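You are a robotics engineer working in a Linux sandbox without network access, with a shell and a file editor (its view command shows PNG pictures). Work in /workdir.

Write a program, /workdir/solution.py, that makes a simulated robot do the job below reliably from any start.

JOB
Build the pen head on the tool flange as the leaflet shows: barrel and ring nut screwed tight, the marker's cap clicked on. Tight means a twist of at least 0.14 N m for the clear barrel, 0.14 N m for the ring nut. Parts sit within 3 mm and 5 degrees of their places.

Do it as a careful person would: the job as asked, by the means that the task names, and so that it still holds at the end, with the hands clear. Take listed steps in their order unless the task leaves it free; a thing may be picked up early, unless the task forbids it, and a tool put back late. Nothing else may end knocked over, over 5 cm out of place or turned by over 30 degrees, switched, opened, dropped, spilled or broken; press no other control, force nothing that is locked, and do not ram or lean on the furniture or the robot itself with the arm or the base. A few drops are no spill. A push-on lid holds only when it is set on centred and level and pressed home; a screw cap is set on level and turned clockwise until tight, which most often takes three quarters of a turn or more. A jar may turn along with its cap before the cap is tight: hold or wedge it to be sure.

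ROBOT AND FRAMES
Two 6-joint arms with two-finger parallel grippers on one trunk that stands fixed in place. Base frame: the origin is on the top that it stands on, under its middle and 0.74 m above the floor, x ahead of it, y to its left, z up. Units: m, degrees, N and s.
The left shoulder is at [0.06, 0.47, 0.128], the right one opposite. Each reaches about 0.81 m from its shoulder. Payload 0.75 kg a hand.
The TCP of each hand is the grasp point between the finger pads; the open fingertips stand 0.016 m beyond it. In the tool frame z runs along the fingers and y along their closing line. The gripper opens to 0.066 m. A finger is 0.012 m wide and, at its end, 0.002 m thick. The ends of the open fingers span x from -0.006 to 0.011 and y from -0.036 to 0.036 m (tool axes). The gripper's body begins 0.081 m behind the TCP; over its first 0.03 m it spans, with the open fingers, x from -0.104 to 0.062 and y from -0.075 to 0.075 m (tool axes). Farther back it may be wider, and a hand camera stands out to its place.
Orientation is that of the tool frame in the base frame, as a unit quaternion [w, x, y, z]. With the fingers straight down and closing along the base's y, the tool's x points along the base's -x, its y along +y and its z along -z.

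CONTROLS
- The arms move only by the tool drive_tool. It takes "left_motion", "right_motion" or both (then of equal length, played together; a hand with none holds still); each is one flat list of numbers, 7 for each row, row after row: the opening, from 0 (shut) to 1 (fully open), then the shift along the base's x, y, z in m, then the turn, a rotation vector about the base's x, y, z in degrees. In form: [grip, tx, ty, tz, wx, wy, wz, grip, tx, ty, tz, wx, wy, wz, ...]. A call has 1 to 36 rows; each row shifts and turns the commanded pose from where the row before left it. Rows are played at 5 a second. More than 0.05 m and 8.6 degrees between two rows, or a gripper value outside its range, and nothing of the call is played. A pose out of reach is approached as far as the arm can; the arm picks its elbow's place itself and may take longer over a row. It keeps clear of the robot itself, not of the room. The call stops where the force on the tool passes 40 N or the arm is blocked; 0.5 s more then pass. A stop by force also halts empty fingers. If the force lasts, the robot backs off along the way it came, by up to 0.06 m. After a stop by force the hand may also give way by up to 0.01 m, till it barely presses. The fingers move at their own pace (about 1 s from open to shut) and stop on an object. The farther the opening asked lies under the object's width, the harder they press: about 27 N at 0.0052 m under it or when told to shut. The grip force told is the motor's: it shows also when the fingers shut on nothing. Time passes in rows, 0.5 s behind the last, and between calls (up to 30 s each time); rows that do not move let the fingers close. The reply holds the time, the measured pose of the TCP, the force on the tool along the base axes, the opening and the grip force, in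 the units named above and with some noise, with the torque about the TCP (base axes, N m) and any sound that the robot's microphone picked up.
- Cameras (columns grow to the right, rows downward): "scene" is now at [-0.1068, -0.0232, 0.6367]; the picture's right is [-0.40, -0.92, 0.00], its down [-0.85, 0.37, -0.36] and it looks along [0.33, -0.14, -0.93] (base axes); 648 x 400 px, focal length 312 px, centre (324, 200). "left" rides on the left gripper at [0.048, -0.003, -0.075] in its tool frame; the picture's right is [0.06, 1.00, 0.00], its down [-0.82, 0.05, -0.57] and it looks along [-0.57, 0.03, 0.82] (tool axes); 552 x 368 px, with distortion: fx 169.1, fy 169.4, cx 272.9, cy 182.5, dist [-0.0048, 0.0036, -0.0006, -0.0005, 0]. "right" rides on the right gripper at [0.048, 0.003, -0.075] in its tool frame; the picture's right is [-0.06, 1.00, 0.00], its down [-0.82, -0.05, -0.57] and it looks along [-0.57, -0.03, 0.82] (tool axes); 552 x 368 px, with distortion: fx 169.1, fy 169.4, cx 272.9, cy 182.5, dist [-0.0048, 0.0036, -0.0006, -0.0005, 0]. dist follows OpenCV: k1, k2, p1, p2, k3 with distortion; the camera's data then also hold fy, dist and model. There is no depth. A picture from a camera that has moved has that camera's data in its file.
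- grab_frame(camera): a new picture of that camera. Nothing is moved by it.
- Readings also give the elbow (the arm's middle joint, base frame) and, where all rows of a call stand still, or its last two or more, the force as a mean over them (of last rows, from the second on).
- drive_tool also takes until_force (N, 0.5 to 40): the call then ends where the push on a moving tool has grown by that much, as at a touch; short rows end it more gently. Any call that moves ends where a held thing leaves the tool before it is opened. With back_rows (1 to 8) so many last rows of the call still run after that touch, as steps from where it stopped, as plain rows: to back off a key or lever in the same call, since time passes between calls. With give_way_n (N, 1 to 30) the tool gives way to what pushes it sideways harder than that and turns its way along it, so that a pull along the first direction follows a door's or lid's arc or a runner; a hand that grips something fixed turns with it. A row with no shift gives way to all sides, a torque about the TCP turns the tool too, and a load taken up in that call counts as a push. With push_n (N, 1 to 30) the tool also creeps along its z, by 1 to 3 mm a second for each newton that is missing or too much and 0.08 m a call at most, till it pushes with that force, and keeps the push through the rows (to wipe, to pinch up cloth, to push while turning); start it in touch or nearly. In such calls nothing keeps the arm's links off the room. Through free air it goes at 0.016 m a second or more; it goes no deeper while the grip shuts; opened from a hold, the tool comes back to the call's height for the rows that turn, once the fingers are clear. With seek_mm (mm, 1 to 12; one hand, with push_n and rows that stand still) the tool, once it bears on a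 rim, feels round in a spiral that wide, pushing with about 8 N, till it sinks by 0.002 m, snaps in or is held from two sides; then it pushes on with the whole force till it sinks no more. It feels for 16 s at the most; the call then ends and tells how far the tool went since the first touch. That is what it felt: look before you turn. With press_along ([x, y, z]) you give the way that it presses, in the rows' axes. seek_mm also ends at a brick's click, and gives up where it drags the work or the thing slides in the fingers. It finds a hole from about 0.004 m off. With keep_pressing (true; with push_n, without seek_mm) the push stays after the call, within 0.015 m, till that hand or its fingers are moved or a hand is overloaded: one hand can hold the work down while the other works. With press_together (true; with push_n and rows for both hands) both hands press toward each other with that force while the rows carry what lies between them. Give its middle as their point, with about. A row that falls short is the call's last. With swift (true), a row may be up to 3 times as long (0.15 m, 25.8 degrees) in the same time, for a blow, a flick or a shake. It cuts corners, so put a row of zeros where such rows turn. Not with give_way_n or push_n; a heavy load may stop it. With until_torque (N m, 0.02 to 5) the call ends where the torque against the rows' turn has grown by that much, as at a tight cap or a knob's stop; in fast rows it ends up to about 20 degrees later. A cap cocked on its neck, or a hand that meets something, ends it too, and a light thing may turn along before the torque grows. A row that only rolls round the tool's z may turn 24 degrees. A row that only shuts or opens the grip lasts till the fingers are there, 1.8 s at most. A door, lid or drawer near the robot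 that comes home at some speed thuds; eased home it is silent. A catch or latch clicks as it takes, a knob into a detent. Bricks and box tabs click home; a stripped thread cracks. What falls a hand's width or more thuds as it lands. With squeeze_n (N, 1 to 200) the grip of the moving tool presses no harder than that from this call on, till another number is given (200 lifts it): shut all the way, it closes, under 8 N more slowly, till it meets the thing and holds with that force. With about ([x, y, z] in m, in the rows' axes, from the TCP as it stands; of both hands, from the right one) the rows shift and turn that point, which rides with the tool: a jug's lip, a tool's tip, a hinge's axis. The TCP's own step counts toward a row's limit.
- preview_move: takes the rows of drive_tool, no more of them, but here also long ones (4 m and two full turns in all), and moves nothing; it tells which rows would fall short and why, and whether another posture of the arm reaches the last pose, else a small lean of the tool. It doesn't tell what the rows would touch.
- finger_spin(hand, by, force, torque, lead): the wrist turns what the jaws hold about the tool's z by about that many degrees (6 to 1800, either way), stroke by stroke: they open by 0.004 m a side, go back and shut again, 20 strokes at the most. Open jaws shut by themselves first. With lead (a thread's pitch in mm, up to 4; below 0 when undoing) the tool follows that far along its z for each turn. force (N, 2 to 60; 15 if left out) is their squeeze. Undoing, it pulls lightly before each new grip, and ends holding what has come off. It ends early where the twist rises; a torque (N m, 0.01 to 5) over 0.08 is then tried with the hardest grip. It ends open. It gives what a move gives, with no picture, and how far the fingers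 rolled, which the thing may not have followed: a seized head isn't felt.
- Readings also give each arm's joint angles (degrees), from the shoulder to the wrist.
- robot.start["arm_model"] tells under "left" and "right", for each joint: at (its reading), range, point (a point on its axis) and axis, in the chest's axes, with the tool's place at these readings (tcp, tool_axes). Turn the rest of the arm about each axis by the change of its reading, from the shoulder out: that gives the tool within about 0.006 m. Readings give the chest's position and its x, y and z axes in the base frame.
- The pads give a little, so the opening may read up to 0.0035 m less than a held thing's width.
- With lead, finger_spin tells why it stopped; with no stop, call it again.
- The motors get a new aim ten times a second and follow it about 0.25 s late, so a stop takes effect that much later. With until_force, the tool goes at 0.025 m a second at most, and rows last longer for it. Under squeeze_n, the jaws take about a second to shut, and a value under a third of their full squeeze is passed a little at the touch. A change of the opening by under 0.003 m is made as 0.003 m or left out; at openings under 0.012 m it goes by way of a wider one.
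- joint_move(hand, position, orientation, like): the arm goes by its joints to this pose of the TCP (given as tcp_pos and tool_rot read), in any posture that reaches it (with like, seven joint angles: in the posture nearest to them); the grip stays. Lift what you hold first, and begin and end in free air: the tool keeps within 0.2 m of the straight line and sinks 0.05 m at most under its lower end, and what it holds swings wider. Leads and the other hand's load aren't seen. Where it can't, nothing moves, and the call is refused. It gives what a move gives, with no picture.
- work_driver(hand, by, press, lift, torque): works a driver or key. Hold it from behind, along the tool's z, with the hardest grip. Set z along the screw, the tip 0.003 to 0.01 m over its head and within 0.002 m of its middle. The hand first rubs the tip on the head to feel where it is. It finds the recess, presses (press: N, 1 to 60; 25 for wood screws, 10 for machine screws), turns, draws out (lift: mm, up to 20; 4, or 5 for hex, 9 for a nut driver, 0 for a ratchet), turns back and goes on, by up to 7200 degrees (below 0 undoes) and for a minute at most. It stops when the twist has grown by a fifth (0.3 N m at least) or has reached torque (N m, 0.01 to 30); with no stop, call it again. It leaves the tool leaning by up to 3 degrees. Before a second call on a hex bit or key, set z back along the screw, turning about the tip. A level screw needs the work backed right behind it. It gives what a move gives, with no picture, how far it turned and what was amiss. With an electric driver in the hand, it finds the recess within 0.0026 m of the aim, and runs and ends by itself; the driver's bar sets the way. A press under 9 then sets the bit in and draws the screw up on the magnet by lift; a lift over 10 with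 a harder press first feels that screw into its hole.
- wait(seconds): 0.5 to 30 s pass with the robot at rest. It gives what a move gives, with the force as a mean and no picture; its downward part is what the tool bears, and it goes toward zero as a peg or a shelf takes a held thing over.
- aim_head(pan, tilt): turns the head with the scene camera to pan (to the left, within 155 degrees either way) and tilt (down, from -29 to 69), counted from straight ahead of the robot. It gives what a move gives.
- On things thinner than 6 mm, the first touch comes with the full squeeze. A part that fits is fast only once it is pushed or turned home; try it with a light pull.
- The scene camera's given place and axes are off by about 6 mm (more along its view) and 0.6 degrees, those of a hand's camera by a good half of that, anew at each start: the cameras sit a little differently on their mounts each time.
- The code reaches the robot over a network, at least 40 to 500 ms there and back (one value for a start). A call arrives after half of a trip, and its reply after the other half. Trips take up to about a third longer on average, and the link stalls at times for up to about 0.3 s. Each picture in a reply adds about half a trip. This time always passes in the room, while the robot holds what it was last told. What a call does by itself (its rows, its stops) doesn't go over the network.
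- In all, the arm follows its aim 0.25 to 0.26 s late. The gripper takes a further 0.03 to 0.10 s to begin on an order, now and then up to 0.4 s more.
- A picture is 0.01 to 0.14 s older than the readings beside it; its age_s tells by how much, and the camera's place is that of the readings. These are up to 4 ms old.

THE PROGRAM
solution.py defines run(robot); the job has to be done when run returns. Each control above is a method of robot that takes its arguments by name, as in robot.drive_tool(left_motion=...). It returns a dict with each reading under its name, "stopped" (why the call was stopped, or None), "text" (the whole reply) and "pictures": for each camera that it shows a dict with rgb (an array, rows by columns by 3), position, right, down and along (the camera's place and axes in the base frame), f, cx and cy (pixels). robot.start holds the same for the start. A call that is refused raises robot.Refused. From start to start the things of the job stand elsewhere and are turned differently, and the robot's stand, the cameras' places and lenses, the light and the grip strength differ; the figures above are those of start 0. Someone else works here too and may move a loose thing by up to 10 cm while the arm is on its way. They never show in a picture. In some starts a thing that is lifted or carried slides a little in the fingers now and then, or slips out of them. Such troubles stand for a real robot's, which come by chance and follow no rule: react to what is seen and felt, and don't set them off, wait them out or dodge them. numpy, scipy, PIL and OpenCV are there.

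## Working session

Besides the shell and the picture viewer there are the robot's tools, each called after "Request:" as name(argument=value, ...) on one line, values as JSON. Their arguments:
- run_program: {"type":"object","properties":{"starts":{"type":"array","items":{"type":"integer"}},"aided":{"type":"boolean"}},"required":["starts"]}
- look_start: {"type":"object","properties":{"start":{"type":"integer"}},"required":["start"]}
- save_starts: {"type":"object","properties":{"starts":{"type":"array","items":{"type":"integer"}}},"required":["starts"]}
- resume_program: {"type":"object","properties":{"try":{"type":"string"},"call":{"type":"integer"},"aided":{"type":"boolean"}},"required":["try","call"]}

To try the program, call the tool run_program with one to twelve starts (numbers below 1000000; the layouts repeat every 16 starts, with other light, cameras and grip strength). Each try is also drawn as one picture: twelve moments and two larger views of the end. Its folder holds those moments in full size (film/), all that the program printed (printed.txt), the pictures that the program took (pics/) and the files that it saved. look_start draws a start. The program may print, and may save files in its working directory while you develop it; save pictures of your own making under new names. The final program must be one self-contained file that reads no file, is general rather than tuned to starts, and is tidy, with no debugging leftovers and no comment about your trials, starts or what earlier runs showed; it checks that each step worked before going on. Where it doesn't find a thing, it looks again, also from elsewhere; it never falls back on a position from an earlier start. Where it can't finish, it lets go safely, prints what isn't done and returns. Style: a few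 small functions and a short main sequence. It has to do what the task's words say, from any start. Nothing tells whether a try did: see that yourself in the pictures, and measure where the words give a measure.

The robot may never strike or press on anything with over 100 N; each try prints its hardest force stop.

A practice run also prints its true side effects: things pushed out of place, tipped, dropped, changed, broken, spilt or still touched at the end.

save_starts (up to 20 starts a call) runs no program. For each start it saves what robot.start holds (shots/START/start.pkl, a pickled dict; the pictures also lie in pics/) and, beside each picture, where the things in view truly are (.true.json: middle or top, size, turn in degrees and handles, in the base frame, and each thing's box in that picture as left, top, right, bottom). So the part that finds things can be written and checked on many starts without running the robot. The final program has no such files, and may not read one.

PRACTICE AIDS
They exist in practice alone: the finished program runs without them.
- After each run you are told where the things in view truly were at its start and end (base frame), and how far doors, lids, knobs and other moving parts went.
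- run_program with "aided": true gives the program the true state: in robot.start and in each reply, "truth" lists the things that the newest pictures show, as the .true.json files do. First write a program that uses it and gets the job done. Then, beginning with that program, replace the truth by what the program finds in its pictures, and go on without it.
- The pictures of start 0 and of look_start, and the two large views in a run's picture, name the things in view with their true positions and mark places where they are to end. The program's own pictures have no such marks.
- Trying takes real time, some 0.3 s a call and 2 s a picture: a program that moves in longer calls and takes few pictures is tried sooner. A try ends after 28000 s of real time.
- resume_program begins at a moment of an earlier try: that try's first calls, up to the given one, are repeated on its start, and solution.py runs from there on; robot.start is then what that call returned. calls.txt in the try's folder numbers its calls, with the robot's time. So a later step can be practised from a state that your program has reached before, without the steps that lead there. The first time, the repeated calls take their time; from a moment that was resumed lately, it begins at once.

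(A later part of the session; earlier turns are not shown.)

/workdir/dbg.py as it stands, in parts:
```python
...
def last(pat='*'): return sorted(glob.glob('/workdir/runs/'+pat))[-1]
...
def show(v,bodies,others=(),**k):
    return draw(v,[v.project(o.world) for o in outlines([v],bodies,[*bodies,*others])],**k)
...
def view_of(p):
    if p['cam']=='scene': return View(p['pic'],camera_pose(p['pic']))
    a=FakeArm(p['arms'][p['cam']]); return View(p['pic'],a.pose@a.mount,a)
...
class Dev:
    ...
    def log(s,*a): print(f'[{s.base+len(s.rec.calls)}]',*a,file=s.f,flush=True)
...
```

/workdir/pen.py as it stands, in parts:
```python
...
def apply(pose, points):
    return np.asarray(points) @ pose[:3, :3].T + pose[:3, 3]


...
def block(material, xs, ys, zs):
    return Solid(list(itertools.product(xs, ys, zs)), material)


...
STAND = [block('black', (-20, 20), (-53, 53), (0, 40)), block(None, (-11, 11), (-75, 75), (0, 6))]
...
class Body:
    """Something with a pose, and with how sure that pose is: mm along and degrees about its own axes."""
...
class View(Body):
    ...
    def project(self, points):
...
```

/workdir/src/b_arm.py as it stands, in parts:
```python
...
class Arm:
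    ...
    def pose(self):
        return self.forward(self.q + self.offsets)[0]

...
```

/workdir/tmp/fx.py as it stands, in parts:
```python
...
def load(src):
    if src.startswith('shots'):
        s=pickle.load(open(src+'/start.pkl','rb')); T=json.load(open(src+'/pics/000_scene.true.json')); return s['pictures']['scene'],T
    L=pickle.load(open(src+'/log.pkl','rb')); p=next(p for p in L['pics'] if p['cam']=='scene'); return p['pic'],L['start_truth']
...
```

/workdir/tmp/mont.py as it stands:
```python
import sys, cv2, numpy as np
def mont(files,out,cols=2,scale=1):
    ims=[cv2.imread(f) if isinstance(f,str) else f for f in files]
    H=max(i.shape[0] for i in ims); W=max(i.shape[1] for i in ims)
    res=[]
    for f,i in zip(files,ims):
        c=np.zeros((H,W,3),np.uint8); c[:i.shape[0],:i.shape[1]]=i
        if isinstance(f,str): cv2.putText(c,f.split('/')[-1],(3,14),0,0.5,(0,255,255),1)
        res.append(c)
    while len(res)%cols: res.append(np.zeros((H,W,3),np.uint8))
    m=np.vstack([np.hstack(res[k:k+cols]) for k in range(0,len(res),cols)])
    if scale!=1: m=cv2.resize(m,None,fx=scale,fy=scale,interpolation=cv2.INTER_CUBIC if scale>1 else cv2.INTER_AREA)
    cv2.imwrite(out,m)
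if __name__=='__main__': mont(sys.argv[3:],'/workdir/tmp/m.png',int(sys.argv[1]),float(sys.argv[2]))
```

```bash
cd /workdir && cat src/e_calib.py src/h_build.py
```

```text
# ---------------------------------------------------------------- calibration

def sight_flange(view, flange, span):
    """The true pose of a hand's camera, from the flange in its picture."""
    guess = Body(FLANGE, flange.pose)
    slide([view], guess, [], (span, span, 0), 2)
    view.believe(moved(view.pose, rotation=swing(guess.place - view.place, flange.place - view.place)), 20, 8)
    fit([view], [flange.believe(flange.pose)], reaches=(7, 6, 4, 3, 2, 1.5, 1.5))
    return flange.support > 0.6


def adjust_arms(sightings, flange, first_mounts):
    """Joint offsets, camera mounts and the flange's place that explain where the cameras were seen to be."""
    arms, rough = list(first_mounts), flange.pose

    def use(x):
        for arm, own in zip(arms, x[3:].reshape(-1, 12)):
            arm.offsets, arm.mount = own[:6], moved(first_mounts[arm], own[6:9], own[9:])
        flange.believe(moved(rough, (x[0], x[1], 0), x[2] * UP))

    def errors(x):
        use(x)
        gaps = [pose_gap(arm.forward(q + arm.offsets)[0] @ arm.mount @ seen, flange.pose) for arm, q, seen in sightings]
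        return np.r_[np.ravel(gaps / np.r_[[0.4 * MM] * 3, 0.3 * DEG, 0.3 * DEG, 0.15 * DEG]), x / doubt]

    of_arm = np.r_[[0.5 * DEG] * 3, [2.5 * DEG] * 3, [3.5 * MM] * 3, [0.4 * DEG] * 3]
    doubt = np.r_[8 * MM, 8 * MM, 2 * DEG, np.tile(of_arm, len(arms))]
    use(least_squares(errors, np.zeros(len(doubt)), x_scale=doubt, loss='soft_l1', f_scale=2).x)


# Sideways offset from the flange, height, yaw and pitch of the calibration views.
SIGHTS = [(0.08, 0.20, 90, 0), (0.0, 0.17, 135, 0), (0.0, 0.14, 180, 0), (0.03, 0.12, 90, 0),
          (0.12, 0.17, 90, 30), (0.17, 0.19, 90, 5)]


def calibrate(arms, flange):
    """Let each hand look at the flange from several sides."""
    sightings, first_mounts = [], {arm: arm.mount for arm in arms}
    for arm in arms:
        for aside, height, yaw, pitch in SIGHTS:
            arm.move(hand_pose(flange.place + [0, arm.side * aside, height], arm.side * yaw * DEG, pitch * DEG))
            view = arm.look()
            if sight_flange(view, flange, 12 if arm.offsets.any() else 50):
                sightings.append((arm, arm.q, inverse(view.pose) @ flange.pose))
                adjust_arms(sightings, flange, first_mounts)
        arm.move(hand_pose(flange.place + [0, arm.side * 0.17, 0.25], arm.side * 90 * DEG))
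        arm.move(arm.home)
        if sum(seer is arm for seer, _, _ in sightings) < 3:
            raise Trouble(f'the {arm.name} hand cannot make out the flange')


# ---------------------------------------------------------------- watching the work

def watch(bench, helper, place, poses):
    """Bring a hand's camera to the side of a place, clear of the other hand at these poses."""
    plans = []
    for bearing, away, above in itertools.product((90, 75, 105, 60, 120), (0.09, 0.11, 0.13, 0.15), (0.03, 0.06, 0.09)):
        side = heading(helper.side * bearing * DEG)
        pose = hand_pose(place + side * away + UP * above, helper.side * bearing * DEG, 35 * DEG)
        plans.append(Plan(-(away + 0.2 * abs(above - 0.06) + 0.02 * abs(side[0])) / 3, helper, [pose], FULL_OPENING))
    bodies = bench.things(helper.twin.load) + [bench.hand(helper.twin, pose) for pose in poses]
    bench.begin('watch', plans, bodies, floor=0.04)


def measure(bench, part, span):
    """Look with both hands at a part that is over the flange, within a span in mm of where it is thought to be.
    Returns the views."""
    views = [arm.look() for arm in bench.arms]
    for view in views:
        view.believe(view.pose, 0.7, 0.4)
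    others = bench.things(part, bench.flange) + [bench.hand(arm) for arm in bench.arms]
    fit(views, [bench.flange], [part, *others], reaches=(3, 2))
    slide(views, part, [bench.flange, *others], (span, span, span), 1)
    fit(views, [part.believe(part.pose, 2), bench.flange], others, reaches=(3, 2, 1.5, 1.5))
    straight, support = part.pose, part.support
    fit(views, [part.believe(part.pose, 2, (5, 5, 0)), bench.flange], others, reaches=(4, 3, 2, 1.5, 1.5))
    if angle(part.axis, straight[:3, 2]) * part.length < 2 * MM or part.support < support + 0.05:
        part.pose, part.support = straight, support
    arm = bench.holder(part)
    if arm:
        arm.hold = inverse(arm.pose) @ part.pose
        if -arm.hold[2, 2] < np.cos(1.3 * LEAN) or part.support < 0.3:
            raise Trouble(f'the {part.name} sits askew in the fingers')
    return views


def is_on_flange(bench, part):
    """Look for a part around its place on the flange; if it is there, it gets the pose that it has."""
    part.pose = frame(pos=bench.flange.at(part.seat + 2 * MM))
    views = measure(bench, part, 6)
    others = bench.things(part) + [bench.hand(arm) for arm in bench.arms]
    return part.support + max(rate(view, part, part.pose, others, 1)[0] for view in views) > 1.1


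def has_stayed(bench, part):
    """Whether a part that was last over the flange is on it. The spring is too faint to tell, so the fingers try once."""
    part.pose, part.known = frame(pos=bench.flange.at(part.rest)), True
    if part.is_faint:
        part.known = len(part.mishaps_near(part.pose)) < 2
    else:
        for arm in bench.arms:
            watch(bench, arm, part.at(part.length), [arm.twin.pose])
        part.known = is_on_flange(bench, part)
    bench.park(*bench.arms)
    return part.known


def locate(bench, part):
    """Find a part: on the flange if it was last there, else on the bench with the head, else with the hands."""
    part.is_set_in = False
    if bench.is_over_flange(part) and has_stayed(bench, part):
        is_seated = apart(part.place, bench.flange.place) < 3 * MM and part.place[2] < part.rest + 3 * MM
        part.is_set_in = is_seated and not part.is_faint
        return
    bench.take_stock()
    if not part.known:
        bench.search(part)
    if part not in bench.racked and (part.is_upset or part.axis[2] < 0.9 and not part.is_long):
        examine(bench, part)
    if part.name == 'spring' and part.axis[2] < -0.5:  # its ends are alike
        part.pose = along(part.at(part.length), -part.axis)
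    part.is_upset = False


def fetch(bench, part):
    """The arm that holds the part from its upper end. A part that is held otherwise is handed over, or put down and
    taken anew; so is one that has given trouble."""
    for _ in range(5):
        arm = bench.holder(part)
        if arm is None:
            locate(bench, part)
            arm = pick(bench, part)
        if -arm.hold[2, 2] > np.cos(LEAN) and (part.is_long or part.is_set_in or not part.is_upset):
            return arm
        is_crosswise = abs(arm.hold[2, 2]) < 0.4 and inverse(arm.hold)[2, 3] < part.pinch - 0.02
        if part.is_long and is_crosswise and not part.is_upset:
            return hand_over(bench, arm)
        put_down(bench, arm)
    raise Trouble(f'the {part.name} does not get upright')


# ---------------------------------------------------------------- setting parts in

def line_up(bench, arm, place):
    """Hold the load's lower end at a place, by eye if the part shows well."""
    for _ in range(3):
        arm.settle(arm.putting(place), 0.6 * MM, 8)
        if not arm.load.is_faint:
            measure(bench, arm.load, 3)
        if apart(arm.foot, place) < 0.9 * MM:
            break


def pass_gate(bench, arm, gate, below):
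    """Lower the load from just over a gate down to a height; where it catches, feel around for the way in."""
    for _ in range(4):
        glide(arm, arm.putting(gate + UP * 5 * MM), 8 * MM)
        line_up(bench, arm, gate + UP * 4 * MM)
        glide(arm, arm.putting(np.r_[gate[:2], below - 4 * MM]), 4 * MM, 7 * MM)
        if arm.foot[2] > below + 3.5 * MM:
            arm.drive(np.zeros((3, 6)), push_n=4, seek_mm=4, press_along=[0, 0, -1])
            if arm.foot[2] < below + 3.5 * MM:
                arm.settle(arm.putting(np.r_[gate[:2], arm.foot[2] + MM]), 1.5 * MM, 4)
        if arm.foot[2] < below + 4.5 * MM and apart(arm.foot, gate) < 5 * MM:
            return
    raise Trouble(f'the {arm.load.name} does not go in')


def check_plunger(bench, view):
    """Before the barrel hides it, make sure that the plunger still stands squarely on the spring."""
    plunger = bench.parts['plunger']
    others = bench.things(plunger)
    score, pose = rate(view, plunger, frame(pos=bench.flange.at(plunger.seat)), others, 8)
    fit([view], [plunger.believe(pose, (3, 3, 0.2))], others, reaches=(3, 2, 1.5, 1.5))
    if score < 0.5 or apart(plunger.place, bench.flange.place) > 4 * MM:
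        bench.built.remove(plunger)
        raise Trouble('the plunger has left its place')


def set_in(bench, arm):
    """Carry the load over the flange and lower it until it rests in its place."""
    part, gates, plans = arm.load, [bench.flange.at(height) for height in arm.load.gates], []
    if part.name == 'bush':
        gates[0] = bench.built[-1].at(bench.built[-1].length)
    places = gates[0] + UP * 15 * MM, bench.flange.at(part.seat)
    for rank, yaw in enumerate((150, 180, 135, 210, 30, 0)):
        swivel = UP * (arm.side * yaw * DEG - np.arctan2(arm.pose[1, 0], arm.pose[0, 0]))
        plans.append(Plan(-0.01 * rank, arm, [moved(arm.putting(place), rotation=swivel, about=place) for place in places]))
    poses = bench.begin(f'set the {part.name} in', plans, bench.things(part, bench.flange, *bench.built)).poses
    if not part.is_faint:
        watch(bench, arm.twin, places[0], poses)
        views = measure(bench, part, 6)
        if part.name == 'barrel':
            check_plunger(bench, views[bench.arms.index(arm.twin)])
    for gate in gates:
        pass_gate(bench, arm, gate, part.rest if gate is gates[-1] else gate[2] - 10 * MM)
    if part.name == 'plunger':  # nothing guides it on the spring
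        line_up(bench, arm, bench.flange.at(part.rest + 0.5 * MM))
    part.is_set_in = True


def rise(bench, arm, part):
    """Lift the open hand off a part that has been set in."""
    top = max(body.at(body.length)[2] for body in [part, *bench.built])
    glide(arm, raised(arm.pose, top + FINGERTIP + 15 * MM), 15 * MM, 25 * MM)


# ---------------------------------------------------------------- fastening

STROKE = 165 * DEG
TIGHT = 0.14
THREAD_PITCH = 1.5 * MM


def twist(arm, part, amount, **options):
    """Turn the hand clockwise about the part's axis; returns how far it turned."""
    start, count = arm.roll(arm.q), int(abs(amount) / (40 * DEG)) + 1
    turns = np.arange(1, count + 1) * amount / count
    arm.move(*[moved(arm.pose, rotation=-UP * turned, about=part.place) for turned in turns], **options)
    return arm.roll(arm.q) - start


def regrip(arm, part):
    """Take hold of a part on its thread with the wrist wound back, and so lightly that the thread cannot strip."""
    let_go(arm, part)
    grasp = moved(part.pose @ end_grasp(part, (275 - 25 * arm.side) * DEG), -UP * 5 * MM)
    twist(arm, part, arm.roll(arm.posture(grasp)) - arm.roll(arm.q))
    arm.settle(grasp, 1.2 * MM, 6)
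    close_on(arm, part, 0.8 / part.waist)


def tighten(arm, part, friction):
    """Turn on in small steps to the thread's stop; returns the highest twist that the part bore."""
    most = 0.0
    for _ in range(8):
        twist(arm, part, 4 * DEG)
        most = max(most, arm.torque - friction)
        if most > 2.2 * TIGHT:
            break
    return most


def screw(bench, arm, part):
    """Turn a part down stroke by stroke until it bears more than the twist asked for, beyond the wrist's friction."""
    bench.park(arm.twin)
    let_go(arm, part)
    turned, frictions = 0.0, [0.1]
    for _ in range(12):
        part.pose = frame(pos=bench.flange.at(max(part.rest - THREAD_PITCH * turned / (2 * np.pi), part.seat)))
        regrip(arm, part)
        turned += twist(arm, part, STROKE, until_torque=0.12)
        if not arm.reply['stopped']:
            frictions.append(arm.torque)
        elif tighten(arm, part, np.median(frictions)) > 1.2 * TIGHT:
            return
    raise Trouble(f'the {part.name} does not get tight')


def push_until_snap(arm):
    """Push down in short steps until the snap is heard or the hand has given way; returns whether it was."""
    start = arm.pose
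    for _ in range(10):
        if 'snap' in arm.heard or arm.pose[2, 3] < start[2, 3] - 6 * MM or arm.reply[arm.name + '_force'][2] > 30:
            break
        gap = pose_gap(start, arm.pose)
        arm.nudge(np.r_[gap[:2], -3 * MM, gap[3:]])
    arm.drive([np.r_[UP * 6 * MM, 0, 0, 0]])
    return 'snap' in arm.heard


def click(bench, arm, part):
    """Press the cap home while holding it; if the fingers slide first, press on its top with their tips."""
    if push_until_snap(arm):
        return
    let_go(arm, part)
    part.pose = frame(pos=bench.flange.at(part.rest))
    rise(bench, arm, part)
    arm.open_to(0)
    touch = pinching(part.at(part.length), arm.side * 150 * DEG)
    arm.settle(moved(touch, UP * 6 * MM), 0.6 * MM)
    glide(arm, moved(touch, -UP * 4 * MM), 4 * MM, 7 * MM)
    pressed = push_until_snap(arm)
    rise(bench, arm, part)
    if not pressed:
        raise Trouble('the cap does not click on')


# ---------------------------------------------------------------- the job

def take_plunger_off(bench, arm, plunger):
    """Undo the last two steps, as the spring has turned out to be missing."""
    spring = bench.built.pop()
    spring.pose, spring.known = frame(), False
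    bench.park(arm.twin, arm)
    plunger.is_set_in = False
    pick(bench, plunger)


def inspect(bench, arm, part):
    """Make sure by eye that a part which has been let go sits in its place."""
    watch(bench, arm.twin, part.at(part.length), [arm.pose])
    if not is_on_flange(bench, part):
        raise Trouble(f'the {part.name} is not on the flange')
    error = part.place - bench.flange.at(part.seat)
    if part.name == 'plunger' and error[2] < -5 * MM:
        take_plunger_off(bench, arm, part)
        raise Trouble('the spring is not under the plunger')
    if np.linalg.norm(error[:2]) > 3 * MM or not -4 * MM < error[2] < 2 * MM:
        raise Trouble(f'the {part.name} does not sit right')


def add(bench, part):
    """One step of the leaflet."""
    for arm in bench.arms:
        if arm.load not in (None, part):
            put_down(bench, arm)
    arm = fetch(bench, part)
    if not part.is_set_in:
        arm.heard = ''
        set_in(bench, arm)
    if part.name in ('barrel', 'nut'):
        screw(bench, arm, part)
    if part.name == 'cap':
        click(bench, arm, part)
    let_go(arm, part)
    rise(bench, arm, part)
    if not part.is_faint:
        inspect(bench, arm, part)
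    bench.built.append(part)
    bench.park(arm.twin, arm)


def back_off(bench):
    """Draw the hands back from whatever they were at, a watching one first, and park the empty ones."""
    for arm in sorted(bench.arms, key=lambda arm: (arm.load is not None, -arm.pose[2, 2])):
        if arm.load and arm.load.is_set_in:
            let_go(arm, arm.load)
        if not arm.load:
            arm.open_to(max(arm.width + PLAY, 0.04))
        behind = arm.pose @ frame(pos=-0.04 * UP)
        if arm.load or arm.pose[2, 2] < -0.95 or not arm.can(behind):
            glide(arm, raised(arm.pose, 0.25), 15 * MM, 25 * MM)
        else:
            arm.move(behind, stride=15 * MM)
        if not arm.load:
            bench.park(arm)


def missing(bench):
    return [part for part in bench.parts.values() if part not in bench.built]


def build(bench, setbacks=30):
    """Add the parts in their order; after a setback, draw back and go on from how things then stand."""
    for setback in range(setbacks):
        try:
            if setback:
                back_off(bench)
            while missing(bench):
                add(bench, missing(bench)[0])
            return
        except (Trouble, bench.robot.Refused) as trouble:
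            print(f'Setback: {trouble}.')
            for part in missing(bench)[:1]:
                bench.note_mishap(part)


def clear_hands(bench):
    """Put down whatever is still held, and park both hands."""
    back_off(bench)
    for arm in bench.arms:
        if arm.load:
            put_down(bench, arm)
    bench.park(*bench.arms)


def run(robot):
    bench = Bench(robot)
    try:
        bench.survey()
        build(bench)
        clear_hands(bench)
    except (Trouble, robot.Refused) as trouble:
        print(f'Stopped: {trouble}.')
    names = [part.name for part in missing(bench)]
    print('Not fitted: ' + ', '.join(names) if names else 'The pen head is built.')
```

```bash
cd /workdir && cat dbg.py | head -150; cat tmp/fp.py | head -40
```

```text
import sys; sys.path[:0]=['/workdir','/workdir/tmp']
import pen, pickle, numpy as np, cv2, glob
from pen import *
from mont import mont
np.set_printoptions(suppress=True,linewidth=200,precision=2)
def last(pat='*'): return sorted(glob.glob('/workdir/runs/'+pat))[-1]
def draw(v,pts=(),box=None,size=450,text=''):
    pts=[p for p in pts if len(p)]
    if box is None:
        allp=np.vstack(pts); lo,hi=allp.min(0),allp.max(0); c=(lo+hi)/2; h=(hi-lo).max()/2*1.15+6
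    else: c=np.array(box[:2]); h=box[2]
    s=size/(2*h); M=np.array([[s,0,size/2-c[0]*s],[0,s,size/2-c[1]*s]])
    im=cv2.warpAffine(np.ascontiguousarray(np.clip(v.image,0,255).astype(np.uint8)[:,:,::-1]),M,(size,size),flags=cv2.INTER_CUBIC)
    cols=[(0,0,255),(0,255,0),(255,255,0),(255,0,255),(0,255,255),(255,0,0)]
    for k,p in enumerate(pts):
        for q in (p-c)*s+size/2:
            if np.all(np.abs(q)<1e4): cv2.circle(im,(int(q[0]*8),int(q[1]*8)),8,cols[k%len(cols)],-1,cv2.LINE_AA,3)
    cv2.putText(im,text,(3,14),0,0.45,(0,255,255),1)
    return im
def show(v,bodies,others=(),**k):
    return draw(v,[v.project(o.world) for o in outlines([v],bodies,[*bodies,*others])],**k)
class Rec:
    """records every picture with the state of the arms"""
    def __init__(s,robot): s.robot=robot; s.start=robot.start; s.Refused=robot.Refused; s.pics=[]; s.calls=[]; s.truth=robot.start.get('truth'); s.arms=[]; s.tag=''
    def __getattr__(s,n):
        f=getattr(s.robot,n)
        def g(**k):
            r=f(**k); s.calls.append((n,{a:b for a,b in k.items()},{a:b for a,b in r.items() if a not in('pictures',)},s.tag))
            if r.get('truth'): s.truth=r['truth']
            if n=='grab_frame': s.pics.append(dict(call=len(s.calls),cam=k['camera'],pic=r['pictures'][k['camera']],truth=r.get('truth'),tag=s.tag,arms={a.name:dict(pose=a.pose,mount=a.mount,width=a.width,q=a.q) for a in s.arms}))
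            return r
        return g
    def save(s,**extra): pickle.dump(dict(pics=s.pics,calls=s.calls,start=s.start,**extra),open('log.pkl','wb'))
class FakeArm:
    def __init__(s,d): s.__dict__.update(d)
def view_of(p):
    if p['cam']=='scene': return View(p['pic'],camera_pose(p['pic']))
    a=FakeArm(p['arms'][p['cam']]); return View(p['pic'],a.pose@a.mount,a)
def truth_of(t,name):
    t=t['things'] if isinstance(t,dict) else t
    for x in t or []:
        if name in x['name']: return x

import os, time, traceback, copy
class Dev:
    """hooks pen's functions to log what they do"""
    def __init__(s,robot,overlays=True):
        s.rec=Rec(robot); s.f=open('out.txt','w'); s.n=0; s.base=0; s.depth=[]; os.makedirs('ov',exist_ok=True); s.bench=None; s.fits=[]
        fit0=pen.fit
        def fit(views,bodies,others=(),**k):
            named=[b for b in bodies if hasattr(b,'name')]
            if named: before=([ (v.pose,v.prior,v.doubt) for v in views],[(getattr(b,'name',None),b.pose,b.prior,b.doubt) for b in bodies])
            seen=fit0(views,bodies,others,**k)
            if named and overlays:
                s.n+=1; ims=[]
                for v in views:
                    c=np.vstack([v.project(apply(b.pose,b.corners)) for b in named]); c=np.clip(c,0,[552,368]); lo,hi=c.min(0),c.max(0)
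                    O=[o for o in seen if o.view is v]; px=[v.project(o.world) for o in O]; ok=[o.trust*(np.abs(o.misses())<0.8)>0.5 for o in O]
                    good=np.vstack([p[k] for p,k in zip(px,ok)]+[np.zeros((0,2))]); bad=np.vstack([p[~k] for p,k in zip(px,ok)]+[np.full((1,2),-999.)])
                    im=draw(v,[bad,good],box=(*(lo+hi)/2,(hi-lo).max()*0.6+10),size=300)[::-1,::-1].copy()
                    cv2.putText(im,f'{s.n} {s.depth[-1] if s.depth else ""} {named[0].name}',(3,14),0,0.45,(0,255,255),1); ims.append(im)
                cv2.imwrite(f'ov/{s.n:03d}.png',np.hstack(ims))
                s.log(f'  fit{s.n}',*[f'{b.name} s{b.support:.2f} {s.rel(b)}{s.true(b)}' for b in named],*[f'flange s{b.support:.2f}' for b in bodies if b not in named])
                if 0: s.fits.append(dict(n=s.n,pics=list(range(len(s.rec.pics)-len(views),len(s.rec.pics))),before=before,after=[b.pose for b in bodies],views=[v.pose for v in views],others=[(b.solids if not hasattr(b,'name') else b.name,b.pose) for b in others],step=s.depth[-1:] ))
            return seen
        pen.fit=fit
    def rel(s,b):
        o=s.bench.flange.place
        return f'{((b.place-o)*1000).round(1)} ax{(np.degrees(b.axis[:2])).round(1)}'
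    def true(s,b):
        t=truth_of(s.rec.truth,'ink' if b.name=='marker' else b.name)
        if not t: return ''
        m=truth_of(s.start_truth,'ink'); o=np.array([0.1173,m['centre'][1]+0.17,0])
        return f' T{((np.array(t["centre"])-o-b.axis*b.length/2)*1000).round(1)} t{t["tilt"]}'
    def log(s,*a): print(f'[{s.base+len(s.rec.calls)}]',*a,file=s.f,flush=True)
    def trace(s,*names):
        for n in names:
            owner=pen
            if '.' in n: c,n=n.split('.'); owner=getattr(pen,c)
            def wrap(f,n):
                def g(*a,**k):
                    s.depth.append(n); s.rec.tag=n; s.log(n,*[getattr(x,'name','') for x in a])
                    try: return f(*a,**k)
                    except pen.Trouble as e: s.log('  TROUBLE in',n,':',e); raise
                    finally: s.depth.pop()
                return g
            setattr(owner,n,wrap(getattr(owner,n),n))
    def new(s):
        s.start_truth=s.rec.start.get('truth'); s.bench=Bench(s.rec); s.rec.arms=s.bench.arms; return s.bench
    def mark(s,name):
        open(f'ck_{name}.pkl','wb').write(freeze(s.bench,s.base+len(s.rec.calls),s.start_truth)); s.log('MARK',name)
    def attach(s,b):
        b.robot=s.rec; s.bench=b; s.rec.arms=b.arms
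        for a in b.arms: a.robot=s.rec
    def resume(s,run,name):
        if isinstance(name,int):
            L=pickle.load(open(last(run)+'/log.pkl','rb')); sn=next(x for x in L['snaps'] if x['call']==name); b=pickle.loads(sn['state'])[0]; s.base=name; s.start_truth=L['start_truth']
        else: b,(s.base,s.start_truth)=pickle.load(open(f'{last(run)}/ck_{name}.pkl','rb'))
        s.attach(b)
        for a in b.arms: a.__dict__.setdefault('mishaps',[])
        for p in pen.make_parts():
            q=b.parts[p.name]; q.__dict__.update({k:v for k,v in p.__dict__.items() if k not in('pose','prior','known','doubt','mishaps','is_set_in','is_upset')}); [q.__dict__.setdefault(k,v) for k,v in dict(is_set_in=False,is_upset=False,mishaps=[]).items()]
        return b
    def run(s,go):
        try: go(s)
        except Exception: s.log(traceback.format_exc())
        finally: s.rec.save(fits=s.fits)
    def shot(s,*cams):
        for c in cams: s.rec.grab_frame(camera=c)
        s.log('truth',*[f"{t['name'].split()[-1]}{t['centre']}t{t['tilt']}y{t['yaw']}" for t in s.rec.truth if 'leaf' not in t['name']])
def heard(r):
    return str(r.get('heard',''))+' '+str(r['stopped'] or '')
def freeze(b,*args):
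    rob=b.robot; reps=[a.reply for a in b.arms]; b.robot=None
    for a in b.arms: a.robot=None; a.reply={k:v for k,v in a.reply.items() if k not in('pictures','text','truth','arm_model')}
    try: return pickle.dumps((b,args))
    finally:
        b.robot=rob
        for a,r in zip(b.arms,reps): a.robot=rob; a.reply=r
def full(robot,resume=None,then=None,drops=()):
    """runs pen.run with logging"""
    d=Dev(robot); d.snaps=[]; t0=time.time()
    d.trace(*[n for n in 'pick hand_over set_in pass_gate screw click rise back_off locate Bench.search Bench.survey put_down inspect'.split() if '.' in n or hasattr(pen,n)])
    def snap(n):
        f=getattr(pen,n)
        def g(b,*a,**k):
            rec=dict(fn=n,state=freeze(b,*a),kw=k,pic=len(d.rec.pics),call=d.base+len(d.rec.calls),fit=d.n+1); d.snaps.append(rec); d.depth.append(n)
            try: return f(b,*a,**k)
            finally: d.depth.pop()
        setattr(pen,n,g)
    for n in('measure','refine','measure_offered','examine'): snap(n)
    def after(owner,n,msg):
        f=getattr(owner,n)
        def g(*a,**k):
            c=len(d.rec.calls); r=f(*a,**k); m=msg(r,len(d.rec.calls)-c,*a)
            if m: d.log('   ',n,m)
            return r
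        setattr(owner,n,g)
    def gap(a,g): return (pose_gap(g,a.pose)[:3]*1000).round(1)
    after(pen,'glide',lambda r,c,a,g,*x:f'{r} n{c} gap{gap(a,g)} f{a.reply[a.name+"_force"]}'+(f' foot {(a.pose@a.hold)[2,3]*1000:.1f}' if a.load else ''))
    after(pen.Arm,'settle',lambda r,c,a,g,*x:f'{r} n{c} gap{gap(a,g)} {np.degrees(np.linalg.norm(pose_gap(g,a.pose)[3:])):.1f}')
    after(pen,'twist',lambda r,c,a,p,ang:f'{ang/DEG:.0f} got {r/DEG:.1f} m{a.torque} w{a.width} {"STOP" if a.reply["stopped"] else ""}' if ang>0 else '')
    after(pen,'close_on',lambda r,c,a,p,*x:f'{a.name} w{a.width} F{a.reply[a.name+"_gripper_force"]}')
    after(pen,'tighten',lambda r,c,*a:f'{r:.2f}')
    after(pen,'push_until_snap',lambda r,c,*a:f'{r} n{c}')
    after(pen,'is_on_flange',lambda r,c,*a:f'{r}')
    def hp(p): return f'{(p[:3,3]*1000).round()} yaw{np.degrees(np.arctan2(-p[0,1],p[1,1]))+180:.0f} pitch{np.degrees(np.arcsin(p[2,0]))*-1:.0f}'
    after(pen.Bench,'begin',lambda r,c,b,t,*a:f'{t}: {r.arm.name} n{c} {hp(r.poses[-1])}')
    after(pen.Bench,'try_travel',lambda r,c,b,a,*x:f'{a.load.name} route '+' '.join(str((p[:3,3]*1000).round().astype(int)) for p in a.trail[-4:]) if r and a.load else '')
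    drive0=pen.Arm.drive
import sys; sys.path[:0]=['/workdir']
from dbg import *
import json, multiprocessing as mp
def one(src):
    s=pickle.load(open(src+'/start.pkl','rb')); T=json.load(open(src+'/pics/000_scene.true.json')); pic=s['pictures']['scene']
    m=truth_of(T,'ink')
    b=Bench.__new__(Bench); b.arms=[]; b.parts={p.name:p for p in make_parts()}; b.fixtures=[Body(TRUNK+WALL,frame())]; b.built=[]; b.racked=[]
    v=View(pic,camera_pose(pic)); found=[]
    for f in FIXTURES: found.append(find_fixture(v,*f,found+b.fixtures))
    fl,st,lf=found; first=[round(x.support,2) for x in found]; F=np.array([0.1173,m['centre'][1]+0.17,0]); sh=F-fl.place; fl.believe(frame(pos=F))
    for x in (st,lf): x.believe(moved(x.pose,sh),(10,10,0),(0,0,3))
    v.believe(moved(v.pose,sh),10,0.7); fit([v],[fl,st,lf],b.fixtures,reaches=(6,5,4,3,2,1.5))
    b.fixtures+=[fl,Body(STAND,st.pose),lf]; b.flange=fl; out=[]
    if min(first)<0.38 or min(x.support for x in found)<0.6: out.append(f'{src} fixtures {first} {[round(x.support,2) for x in found]}')
    for n,slot in SLOTS.items():
        p=b.parts[n]; p.pose=frame(pos=apply(st.pose,np.array(slot)*MM)); p.known=True; b.racked.append(p)
        e=apart(p.place,np.array(truth_of(T,'ink' if n=='marker' else n)['centre']))*1000
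        if e>5: out.append(f'{src} {n} rack off {e:.1f}')
    for p in sorted([p for p in b.parts.values() if p not in b.racked],key=lambda p:-p.radius):
        t=truth_of(T,p.name); c=spot(v,p,b.things(p)); ok=b.find(v,p)
        if not t: continue
        e=np.linalg.norm(p.at(p.length/2)-t['centre'])*1000; bad=not ok or e>9 or (p.name in('bush','nut','plunger') and p.axis[2]<0.9)
        if bad: out.append(f'{src} {p.name} {"found" if ok else "NOT FOUND"} e{e:.0f} z{p.axis[2]:.1f} at {t["centre"]} '+' '.join(f'{s:.2f}@{apart(apply(q,UP*p.length/2),np.array(t["centre"]))*1000:.0f}' for s,q in c[:3]))
    return out
if __name__=='__main__':
    srcs=sum((sorted(glob.glob(a)) for a in sys.argv[1:]),[]); print(len(srcs))
    for r in mp.Pool(2).map(one,srcs):
        for l in r: print(l)
```

```bash
cd /workdir && sed -n 150,200p dbg.py; cat > tmp/tab.py <<'E'
import sys; sys.path[:0]=['/workdir']
from dbg import *
L=pickle.load(open(last('057_start651')+'/log.pkl','rb'))
b=pickle.load(open(last('057_start651')+'/ck_pre_spring_154.pkl','rb'))[0]
st=b.fixtures[2]; print(st.place, b.flange.place)
ims=[]
for p in L['pics']:
    if p['call'] in (155,158,161,168,175,223,231,313):
        v=view_of(p)
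        if p['cam']=='scene': v.pose=v.pose@b.head_mount
        tab=Body([block('black',(-11,11),(-75,-53),(0,6))],st.pose); main=Body(STAND[:1],st.pose)
        c=v.project(apply(st.pose,[0,-0.064,0.006])); e=v.project(apply(st.pose,[0.03,-0.064,0.006]))
        ims.append(show(v,[tab,main],box=(*c,max(np.linalg.norm(e-c)*1.2,25)),text=str(p['call']),size=330))
mont(ims,'tmp/m.png',4)
E
python tmp/tab.py
```

```text
    drive0=pen.Arm.drive
    pending=list(drops); rng=np.random.default_rng(int(os.getcwd().split('start')[-1].split('_')[0])+int(os.path.basename(os.getcwd())[:3])*1000)
    def drive(a,steps,**k):
        if a.load and a.load.name in pending and len(steps)>=5 and not k and np.abs(np.array(steps)[:,:3]).max()>0.01 and rng.random()<0.55:
            pending.remove(a.load.name); n=int(rng.integers(1,len(steps)-1)); drive0(a,steps[:n]); d.log('    DROP',a.load.name,hp(a.pose))
            a.grip=min(1,(a.width+0.02)/0.066); a.robot.drive_tool(**a.motion(np.zeros((2,6)))); a.grip=0
            return drive0(a,np.zeros((6,6)))
        r=drive0(a,steps,**k)
        if 'seek_mm' in k: d.log('    SEEK',d.rel(Body([],a.pose@a.hold)),r['stopped'] and r['stopped'][30:70])
        elif 'out of reach' in r['text']: d.log('    STALL',a.name,hp(a.pose))
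        return r
    pen.Arm.drive=drive
    after(pen,'sight_flange',lambda r,c,v,f,s:'' if r else f'FAILED {f.support:.2f}')
    after(pen.Arm,'drive',lambda r,c,a,*x:f'{a.name} EVENT {heard(r)}' if heard(r).strip() and 'torque grew' not in heard(r) else '')
    after(pen.Bench,'find',lambda r,c,b,v,p:f'{p.name} {d.rel(p)}{d.true(p)}' if r else f'{p.name} NOT FOUND')
    after(pen,'examine',lambda r,c,b,p:f'{p.name} n{c} {d.rel(p)} z{p.axis[2]:.2f}{d.true(p)}')
    after(pen,'identify',lambda r,c,*a:f'{r[0]:.2f}')
    add0=pen.add
    def add(b,p):
        d.mark('pre_'+p.name+('' if not os.path.exists(f'ck_pre_{p.name}.pkl') else f'_{d.base+len(d.rec.calls)}')); return add0(b,p)
    pen.add=add
    pen.print=lambda *a:(d.log('PRINT',*a),'Setback' in a[0] or print(*a))
    B=pen.Bench.__init__
    def init(s,r): B(s,r); d.bench=s; d.rec.arms=s.arms; d.start_truth=d.rec.start.get('truth')
    pen.Bench.__init__=init
    try:
        if resume:
            b=d.resume(*resume)
            if then: then(d,b)
            else:
                pen.build(b); pen.clear_hands(b)
        elif then: b=pen.Bench(d.rec); b.survey(); then(d,b)
        else: pen.run(d.rec)
        d.log('END',f'real {time.time()-t0:.0f}s cpu {time.process_time():.0f}s')
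    except Exception: d.log('CRASH',traceback.format_exc())
    finally: d.rec.save(snaps=d.snaps,start_truth=d.start_truth)
[ 0.15 -0.23 -0.  ] [ 0.12 -0.03  0.  ]
```

View /workdir/tmp/m.png

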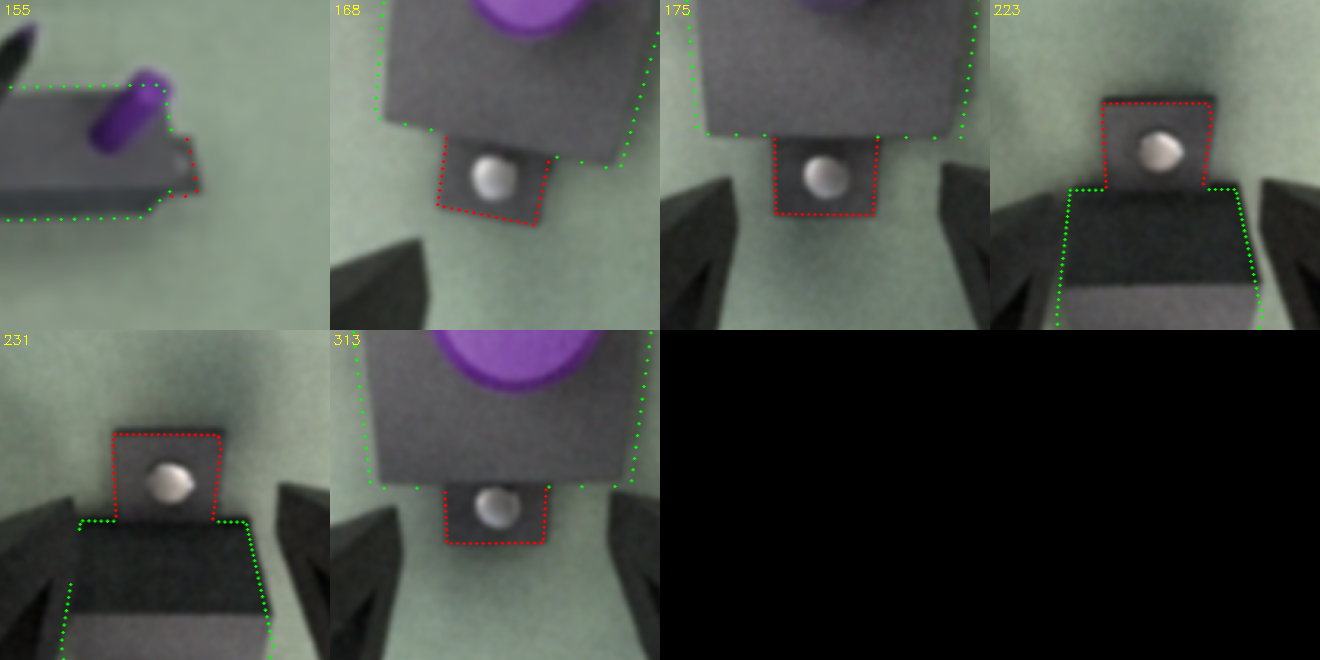

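```bash
cd /workdir && awk -F'[][]' '$2>=740' runs/057_start649/out.txt | grep -v "find \(spring\|plunger\)" | cut -c1-170 | head -150; grep -c preview runs/057_start649/calls.txt; tail -2 runs/057_start649/calls.txt
```

```text
[1156]   TROUBLE in pick : no room to take the nut
[1156] PRINT Setback: no room to take the nut.
[1156] back_off 
[1157]     glide True n0 gap[0. 0. 0.] f[-0.7, 0.2, 0.0]
[1158]     glide True n0 gap[0. 0. 0.] f[1.9, 0.7, 0.1]
[1158] MARK pre_nut_1158
[1158] locate  nut
[1159]     find nut [  -9.  -332.9    0.1] ax[0. 0.] T[  -9.3 -328.    -0.1] t0
[1170]     begin look at the nut: right n11 [ 159. -383.  105.] yaw330 pitch25
[1176]     begin look at the nut: right n5 [ 157. -335.  105.] yaw30 pitch25
[1179]     identify 1.04
[1179]     examine nut n20 [ -10.6 -331.1    0.1] ax[0. 0.] z1.00 T[  -9.3 -328.    -0.1] t0
[1179] pick  nut
[1680]     begin take the nut: right n501 [ 115. -350.   23.] yaw270 pitch-30
[1681]   fit52 nut s0.69 [ -10.1 -328.2    0.1] ax[-0.  0.] T[  -9.3 -328.    -0. ] t0
[1824]     begin take the nut: right n143 [ 117. -352.   18.] yaw250 pitch-15
[1825]     STALL right [ 116. -353.   49.] yaw250 pitch-15
[1825]   TROUBLE in pick : the right arm is in its own way
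[1825] PRINT Setback: the right arm is in its own way.
[1825] back_off 
[1840]     glide True n14 gap[-0.7 -0.  -1.4] f[0.7, -1.2, -1.8]
[1843]     glide True n0 gap[0. 0. 0.] f[1.1, 0.5, -0.4]
[1843] MARK pre_nut_1843
[1843] locate  nut
[1844]     find nut [  -9.  -332.9    0.1] ax[0. 0.] T[  -9.3 -328.    -0.1] t0
[1855]     begin look at the nut: right n11 [ 159. -383.  105.] yaw330 pitch25
[1861]     begin look at the nut: right n5 [ 157. -335.  105.] yaw30 pitch25
[1864]     identify 0.90
[1864]     examine nut n20 [  -9.  -331.5   -0.1] ax[-3.8  0.2] z1.00 T[  -8.6 -328.    -0. ] t0
[1864] pick  nut
[2341]     begin take the nut: right n477 [ 116. -350.   23.] yaw270 pitch-30
[2342]   fit53 nut s0.72 [  -9.3 -328.3    0.2] ax[-3.8  0.2] T[  -8.6 -328.    -0. ] t0
[2686]     begin take the nut: right n344 [ 118. -352.   18.] yaw250 pitch-15
[2687]     STALL right [ 116. -353.   51.] yaw250 pitch-15
[2687]   TROUBLE in pick : the right arm is in its own way
[2687] PRINT Setback: the right arm is in its own way.
[2687] back_off 
[2702]     glide True n14 gap[ 0.2  0.1 -0.5] f[1.0, 0.0, -2.0]
[2705]     glide True n0 gap[0. 0. 0.] f[0.2, -0.1, 1.0]
[2705] MARK pre_nut_2705
[2705] locate  nut
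[2706]     find nut [  -9.  -332.9    0.1] ax[0. 0.] T[  -9.3 -328.    -0.1] t0
[2717]     begin look at the nut: right n11 [ 159. -383.  105.] yaw330 pitch25
[2723]     begin look at the nut: right n5 [ 157. -335.  105.] yaw30 pitch25
[2726]     identify 0.91
[2726]     examine nut n20 [ -12.9 -337.2    1.5] ax[ 8.3 24.4] z0.89 T[ -10.8 -332.3    1. ] t0
[2726] pick  nut
[2754]   TROUBLE in pick : no room to take the nut
[2754] PRINT Setback: no room to take the nut.
[2754] back_off 
[2755]     glide True n0 gap[0. 0. 0.] f[0.9, 0.0, 0.2]
[2756]     glide True n0 gap[0. 0. 0.] f[-0.3, 0.3, -0.4]
[2756] MARK pre_nut_2756
[2756] locate  nut
[2757]     find nut [  -9.  -332.9    0.1] ax[0. 0.] T[  -9.3 -328.    -0.1] t0
[2768]     begin look at the nut: right n11 [ 159. -383.  105.] yaw330 pitch25
[2774]     begin look at the nut: right n5 [ 157. -335.  105.] yaw30 pitch25
[2777]     identify 0.83
[2777]     examine nut n20 [ -32.3 -331.2   20.1] ax[57.3  0. ] z0.00 T[ -19.4 -328.    10. ] t0
[2777] pick  nut
[2863]   TROUBLE in pick : no room to take the nut
[2863] PRINT Setback: no room to take the nut.
[2863] back_off 
[2864]     glide True n0 gap[0. 0. 0.] f[0.9, 0.3, -1.1]
[2865]     glide True n0 gap[0. 0. 0.] f[0.4, -0.5, 0.6]
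[2865] MARK pre_nut_2865
[2865] locate  nut
[2866]     find nut [  -9.  -332.9    0.1] ax[0. 0.] T[  -9.3 -328.    -0.1] t0
[2878]     begin look at the nut: right n12 [ 159. -383.  105.] yaw330 pitch25
[2884]     begin look at the nut: right n5 [ 157. -335.  105.] yaw30 pitch25
[2887]     identify 0.77
[2887]     examine nut n21 [ -18.4 -327.7    0.1] ax[ 22.3 -12.8] z0.89 T[ -13.2 -325.8    1. ] t0
[2887] pick  nut
[2915]   TROUBLE in pick : no room to take the nut
[2915] PRINT Setback: no room to take the nut.
[2915] back_off 
[2916]     glide True n0 gap[0. 0. 0.] f[1.2, 1.8, -0.8]
[2917]     glide True n0 gap[0. 0. 0.] f[0.7, -0.5, 0.4]
[2917] MARK pre_nut_2917
[2917] locate  nut
[2918]     find nut NOT FOUND
[2918] search  nut
[2921]     find nut NOT FOUND
[2924]     find nut NOT FOUND
[2927]     find nut [  -7.2 -320.6   20.1] ax[14.8 55.3] T[ -11.9 -337.7   10. ] t0
[2934]     begin look at the nut: right n5 [ 109. -321.   85.] yaw120 pitch25
[2940]     begin look at the nut: right n5 [ 140. -326.   85.] yaw30 pitch25
[2943]     identify 0.97
[2943]     examine nut n14 [ -10.  -330.7   -1.9] ax[-1.5  0.4] z1.00 T[  -9.  -328.1   -0. ] t0
[2943] pick  nut
[3396]     begin take the nut: right n453 [ 116. -349.   21.] yaw270 pitch-30
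[3397]   fit54 nut s0.68 [  -9.7 -328.4   -0.4] ax[-1.5  0.4] T[  -9.  -328.1   -0. ] t0
[3855]     begin take the nut: right n458 [ 116. -348.   23.] yaw270 pitch-25
[3856]     settle True n1 gap[1.1 0.9 0.1] 0.6
[3857]   fit55 nut s0.69 [ -10.1 -328.9   -0.1] ax[-1.5  0.4] T[  -9.  -328.1   -0. ] t0
[3857]     settle True n0 gap[ 0.7  0.4 -1.6] 0.6
[3861]     glide True n4 gap[-0.1  0.5  0.4] f[0.3, -1.3, 0.3]
[3861]     settle True n0 gap[-0.1  0.5  0.4] 0.5
[3862]     close_on right w0.0388 F32.7
[3866]     glide True n4 gap[-0.4 -0.2 -0.3] f[1.0, 1.5, -4.3] foot 45.6
[3866] put_down  right
[3868]     try_travel nut route [ 116 -349   65] [ 116 -348   67] [  60 -231   55]
[3868]     begin put the nut down: right n2 [  60. -231.   25.] yaw270 pitch-25
[3878]     glide True n10 gap[ 0.6 -0.5 -1.3] f[-1.7, -2.1, 19.5] foot -0.5
[3885]     glide True n6 gap[0.6 0.9 0.9] f[-0.4, -3.5, -0.5]
[3885] locate  nut
[3888]     find nut [ -65.  -212.     0.1] ax[0. 0.] T[ -65.3 -210.    -0.1] t0
[3891]     begin look at the nut: right n3 [  63. -262.   75.] yaw270 pitch25
[3894]     begin look at the nut: right n2 [  83. -238.   75.] yaw0 pitch25
[3897]     identify 1.17
[3897]     examine nut n9 [ -65.2 -208.1   -0.6] ax[-4.4 -4.4] z0.99 T[ -64.5 -209.2    0. ] t0
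[3897] pick  nut
[3900]     begin take the nut: right n3 [  60. -235.   23.] yaw270 pitch-0
[3901]   fit56 nut s0.65 [ -65.2 -208.7   -0.9] ax[-4.4 -4.4] T[ -64.5 -209.2    0. ] t0
[3903]     begin take the nut: right n2 [  60. -235.   23.] yaw270 pitch-0
[3905]     settle True n2 gap[ 1.  -0.2  0. ] 0.3
[3906]   fit57 nut s0.71 [ -65.7 -209.2   -0.6] ax[-4.3 -4.4] T[ -64.5 -209.2    0. ] t0
[3906]     settle True n0 gap[ 0.5 -0.7 -1.7] 0.3
[3910]     glide True n4 gap[-0.  -0.4 -0.4] f[0.6, 0.0, 2.6]
[3910]     settle True n0 gap[-0.  -0.4 -0.4] 0.2
[3911]     close_on right w0.0388 F33.3
[3915]     glide True n4 gap[-0.6  0.   0.1] f[0.3, 0.1, -2.9] foot 45.2
[3915] set_in  right
[3920]     try_travel nut route [  60 -236  100] [ 150 -250  230] [129 -26 230] [129 -26 230]
[3920]     begin set the nut in: right n5 [129. -26. 139.] yaw210 pitch-5
[3922]     begin watch: left n2 [126.  82. 265.] yaw90 pitch35
[3924]   fit58 nut s0.78 [ -1.9   1.9 204.8] ax[0.1 0. ] T[ -1.3   3.  207. ] t5 flange s0.96
[3924]   fit59 nut s0.78 [ -1.9   1.9 204.8] ax[0.3 0.2] T[ -1.3   3.  207. ] t5 flange s0.96
[3924] pass_gate  right  
[3925]     glide True n1 gap[ 0.5 -0.4  1.2] f[1.4, 8.6, 1.6] foot 193.8
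[3926]     settle True n1 gap[ 0.2 -0.   0.6] 0.6
[3928]   fit60 nut s0.77 [ -0.2  -0.1 193.3] ax[0.2 0.6] T[  0.7   0.9 195. ] t5 flange s0.94
[3928]   fit61 nut s0.78 [ -0.2  -0.1 193.4] ax[0.5 0.7] T[  0.6   0.9 195. ] t5 flange s0.94
[3932]     glide True n4 gap[0.  0.6 0.3] f[0.6, 0.0, 0.9] foot 175.7
[3932] pass_gate  right  
[3938]     glide True n6 gap[0.2 0.1 1.5] f[0.6, 4.3, 0.8] foot 133.5
[3938]     settle True n0 gap[0.2 0.1 0.5] 0.2
[3940]   fit62 nut s0.82 [  0.6   0.1 132.7] ax[0.1 0.2] T[  0.7   1.  134. ] t5 flange s0.95
[3940]   fit63 nut s0.83 [  0.5   0.2 132.7] ax[ 0.2 -0.4] T[  0.7   1.1 134. ] t5 flange s0.95
[3947]     glide False n7 gap[ 1.2  0.5 -2.5] f[-3.0, -11.0, 3.2] foot 117.5
[3947] screw  right nut
[3954]     settle True n2 gap[ 0.   0.4 -1.9] 0.2
[3955]     close_on right w0.0388 F18.5
[3956]     twist 165 got 163.8 m0.01 w0.0388 
[3959]     settle True n1 gap[0.  0.1 0. ] 0.5
[3960]     close_on right w0.039 F18.3
[3961]     twist 165 got 164.3 m0.07 w0.0392 
[3964]     settle True n1 gap[-0.9 -0.4 -0.2] 0.2
[3965]     close_on right w0.0386 F18.1
[3966]     twist 165 got 164.6 m0.05 w0.0388 
3281
4101 2137.6 s drive_tool
4102 2138.8 s drive_tool
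```

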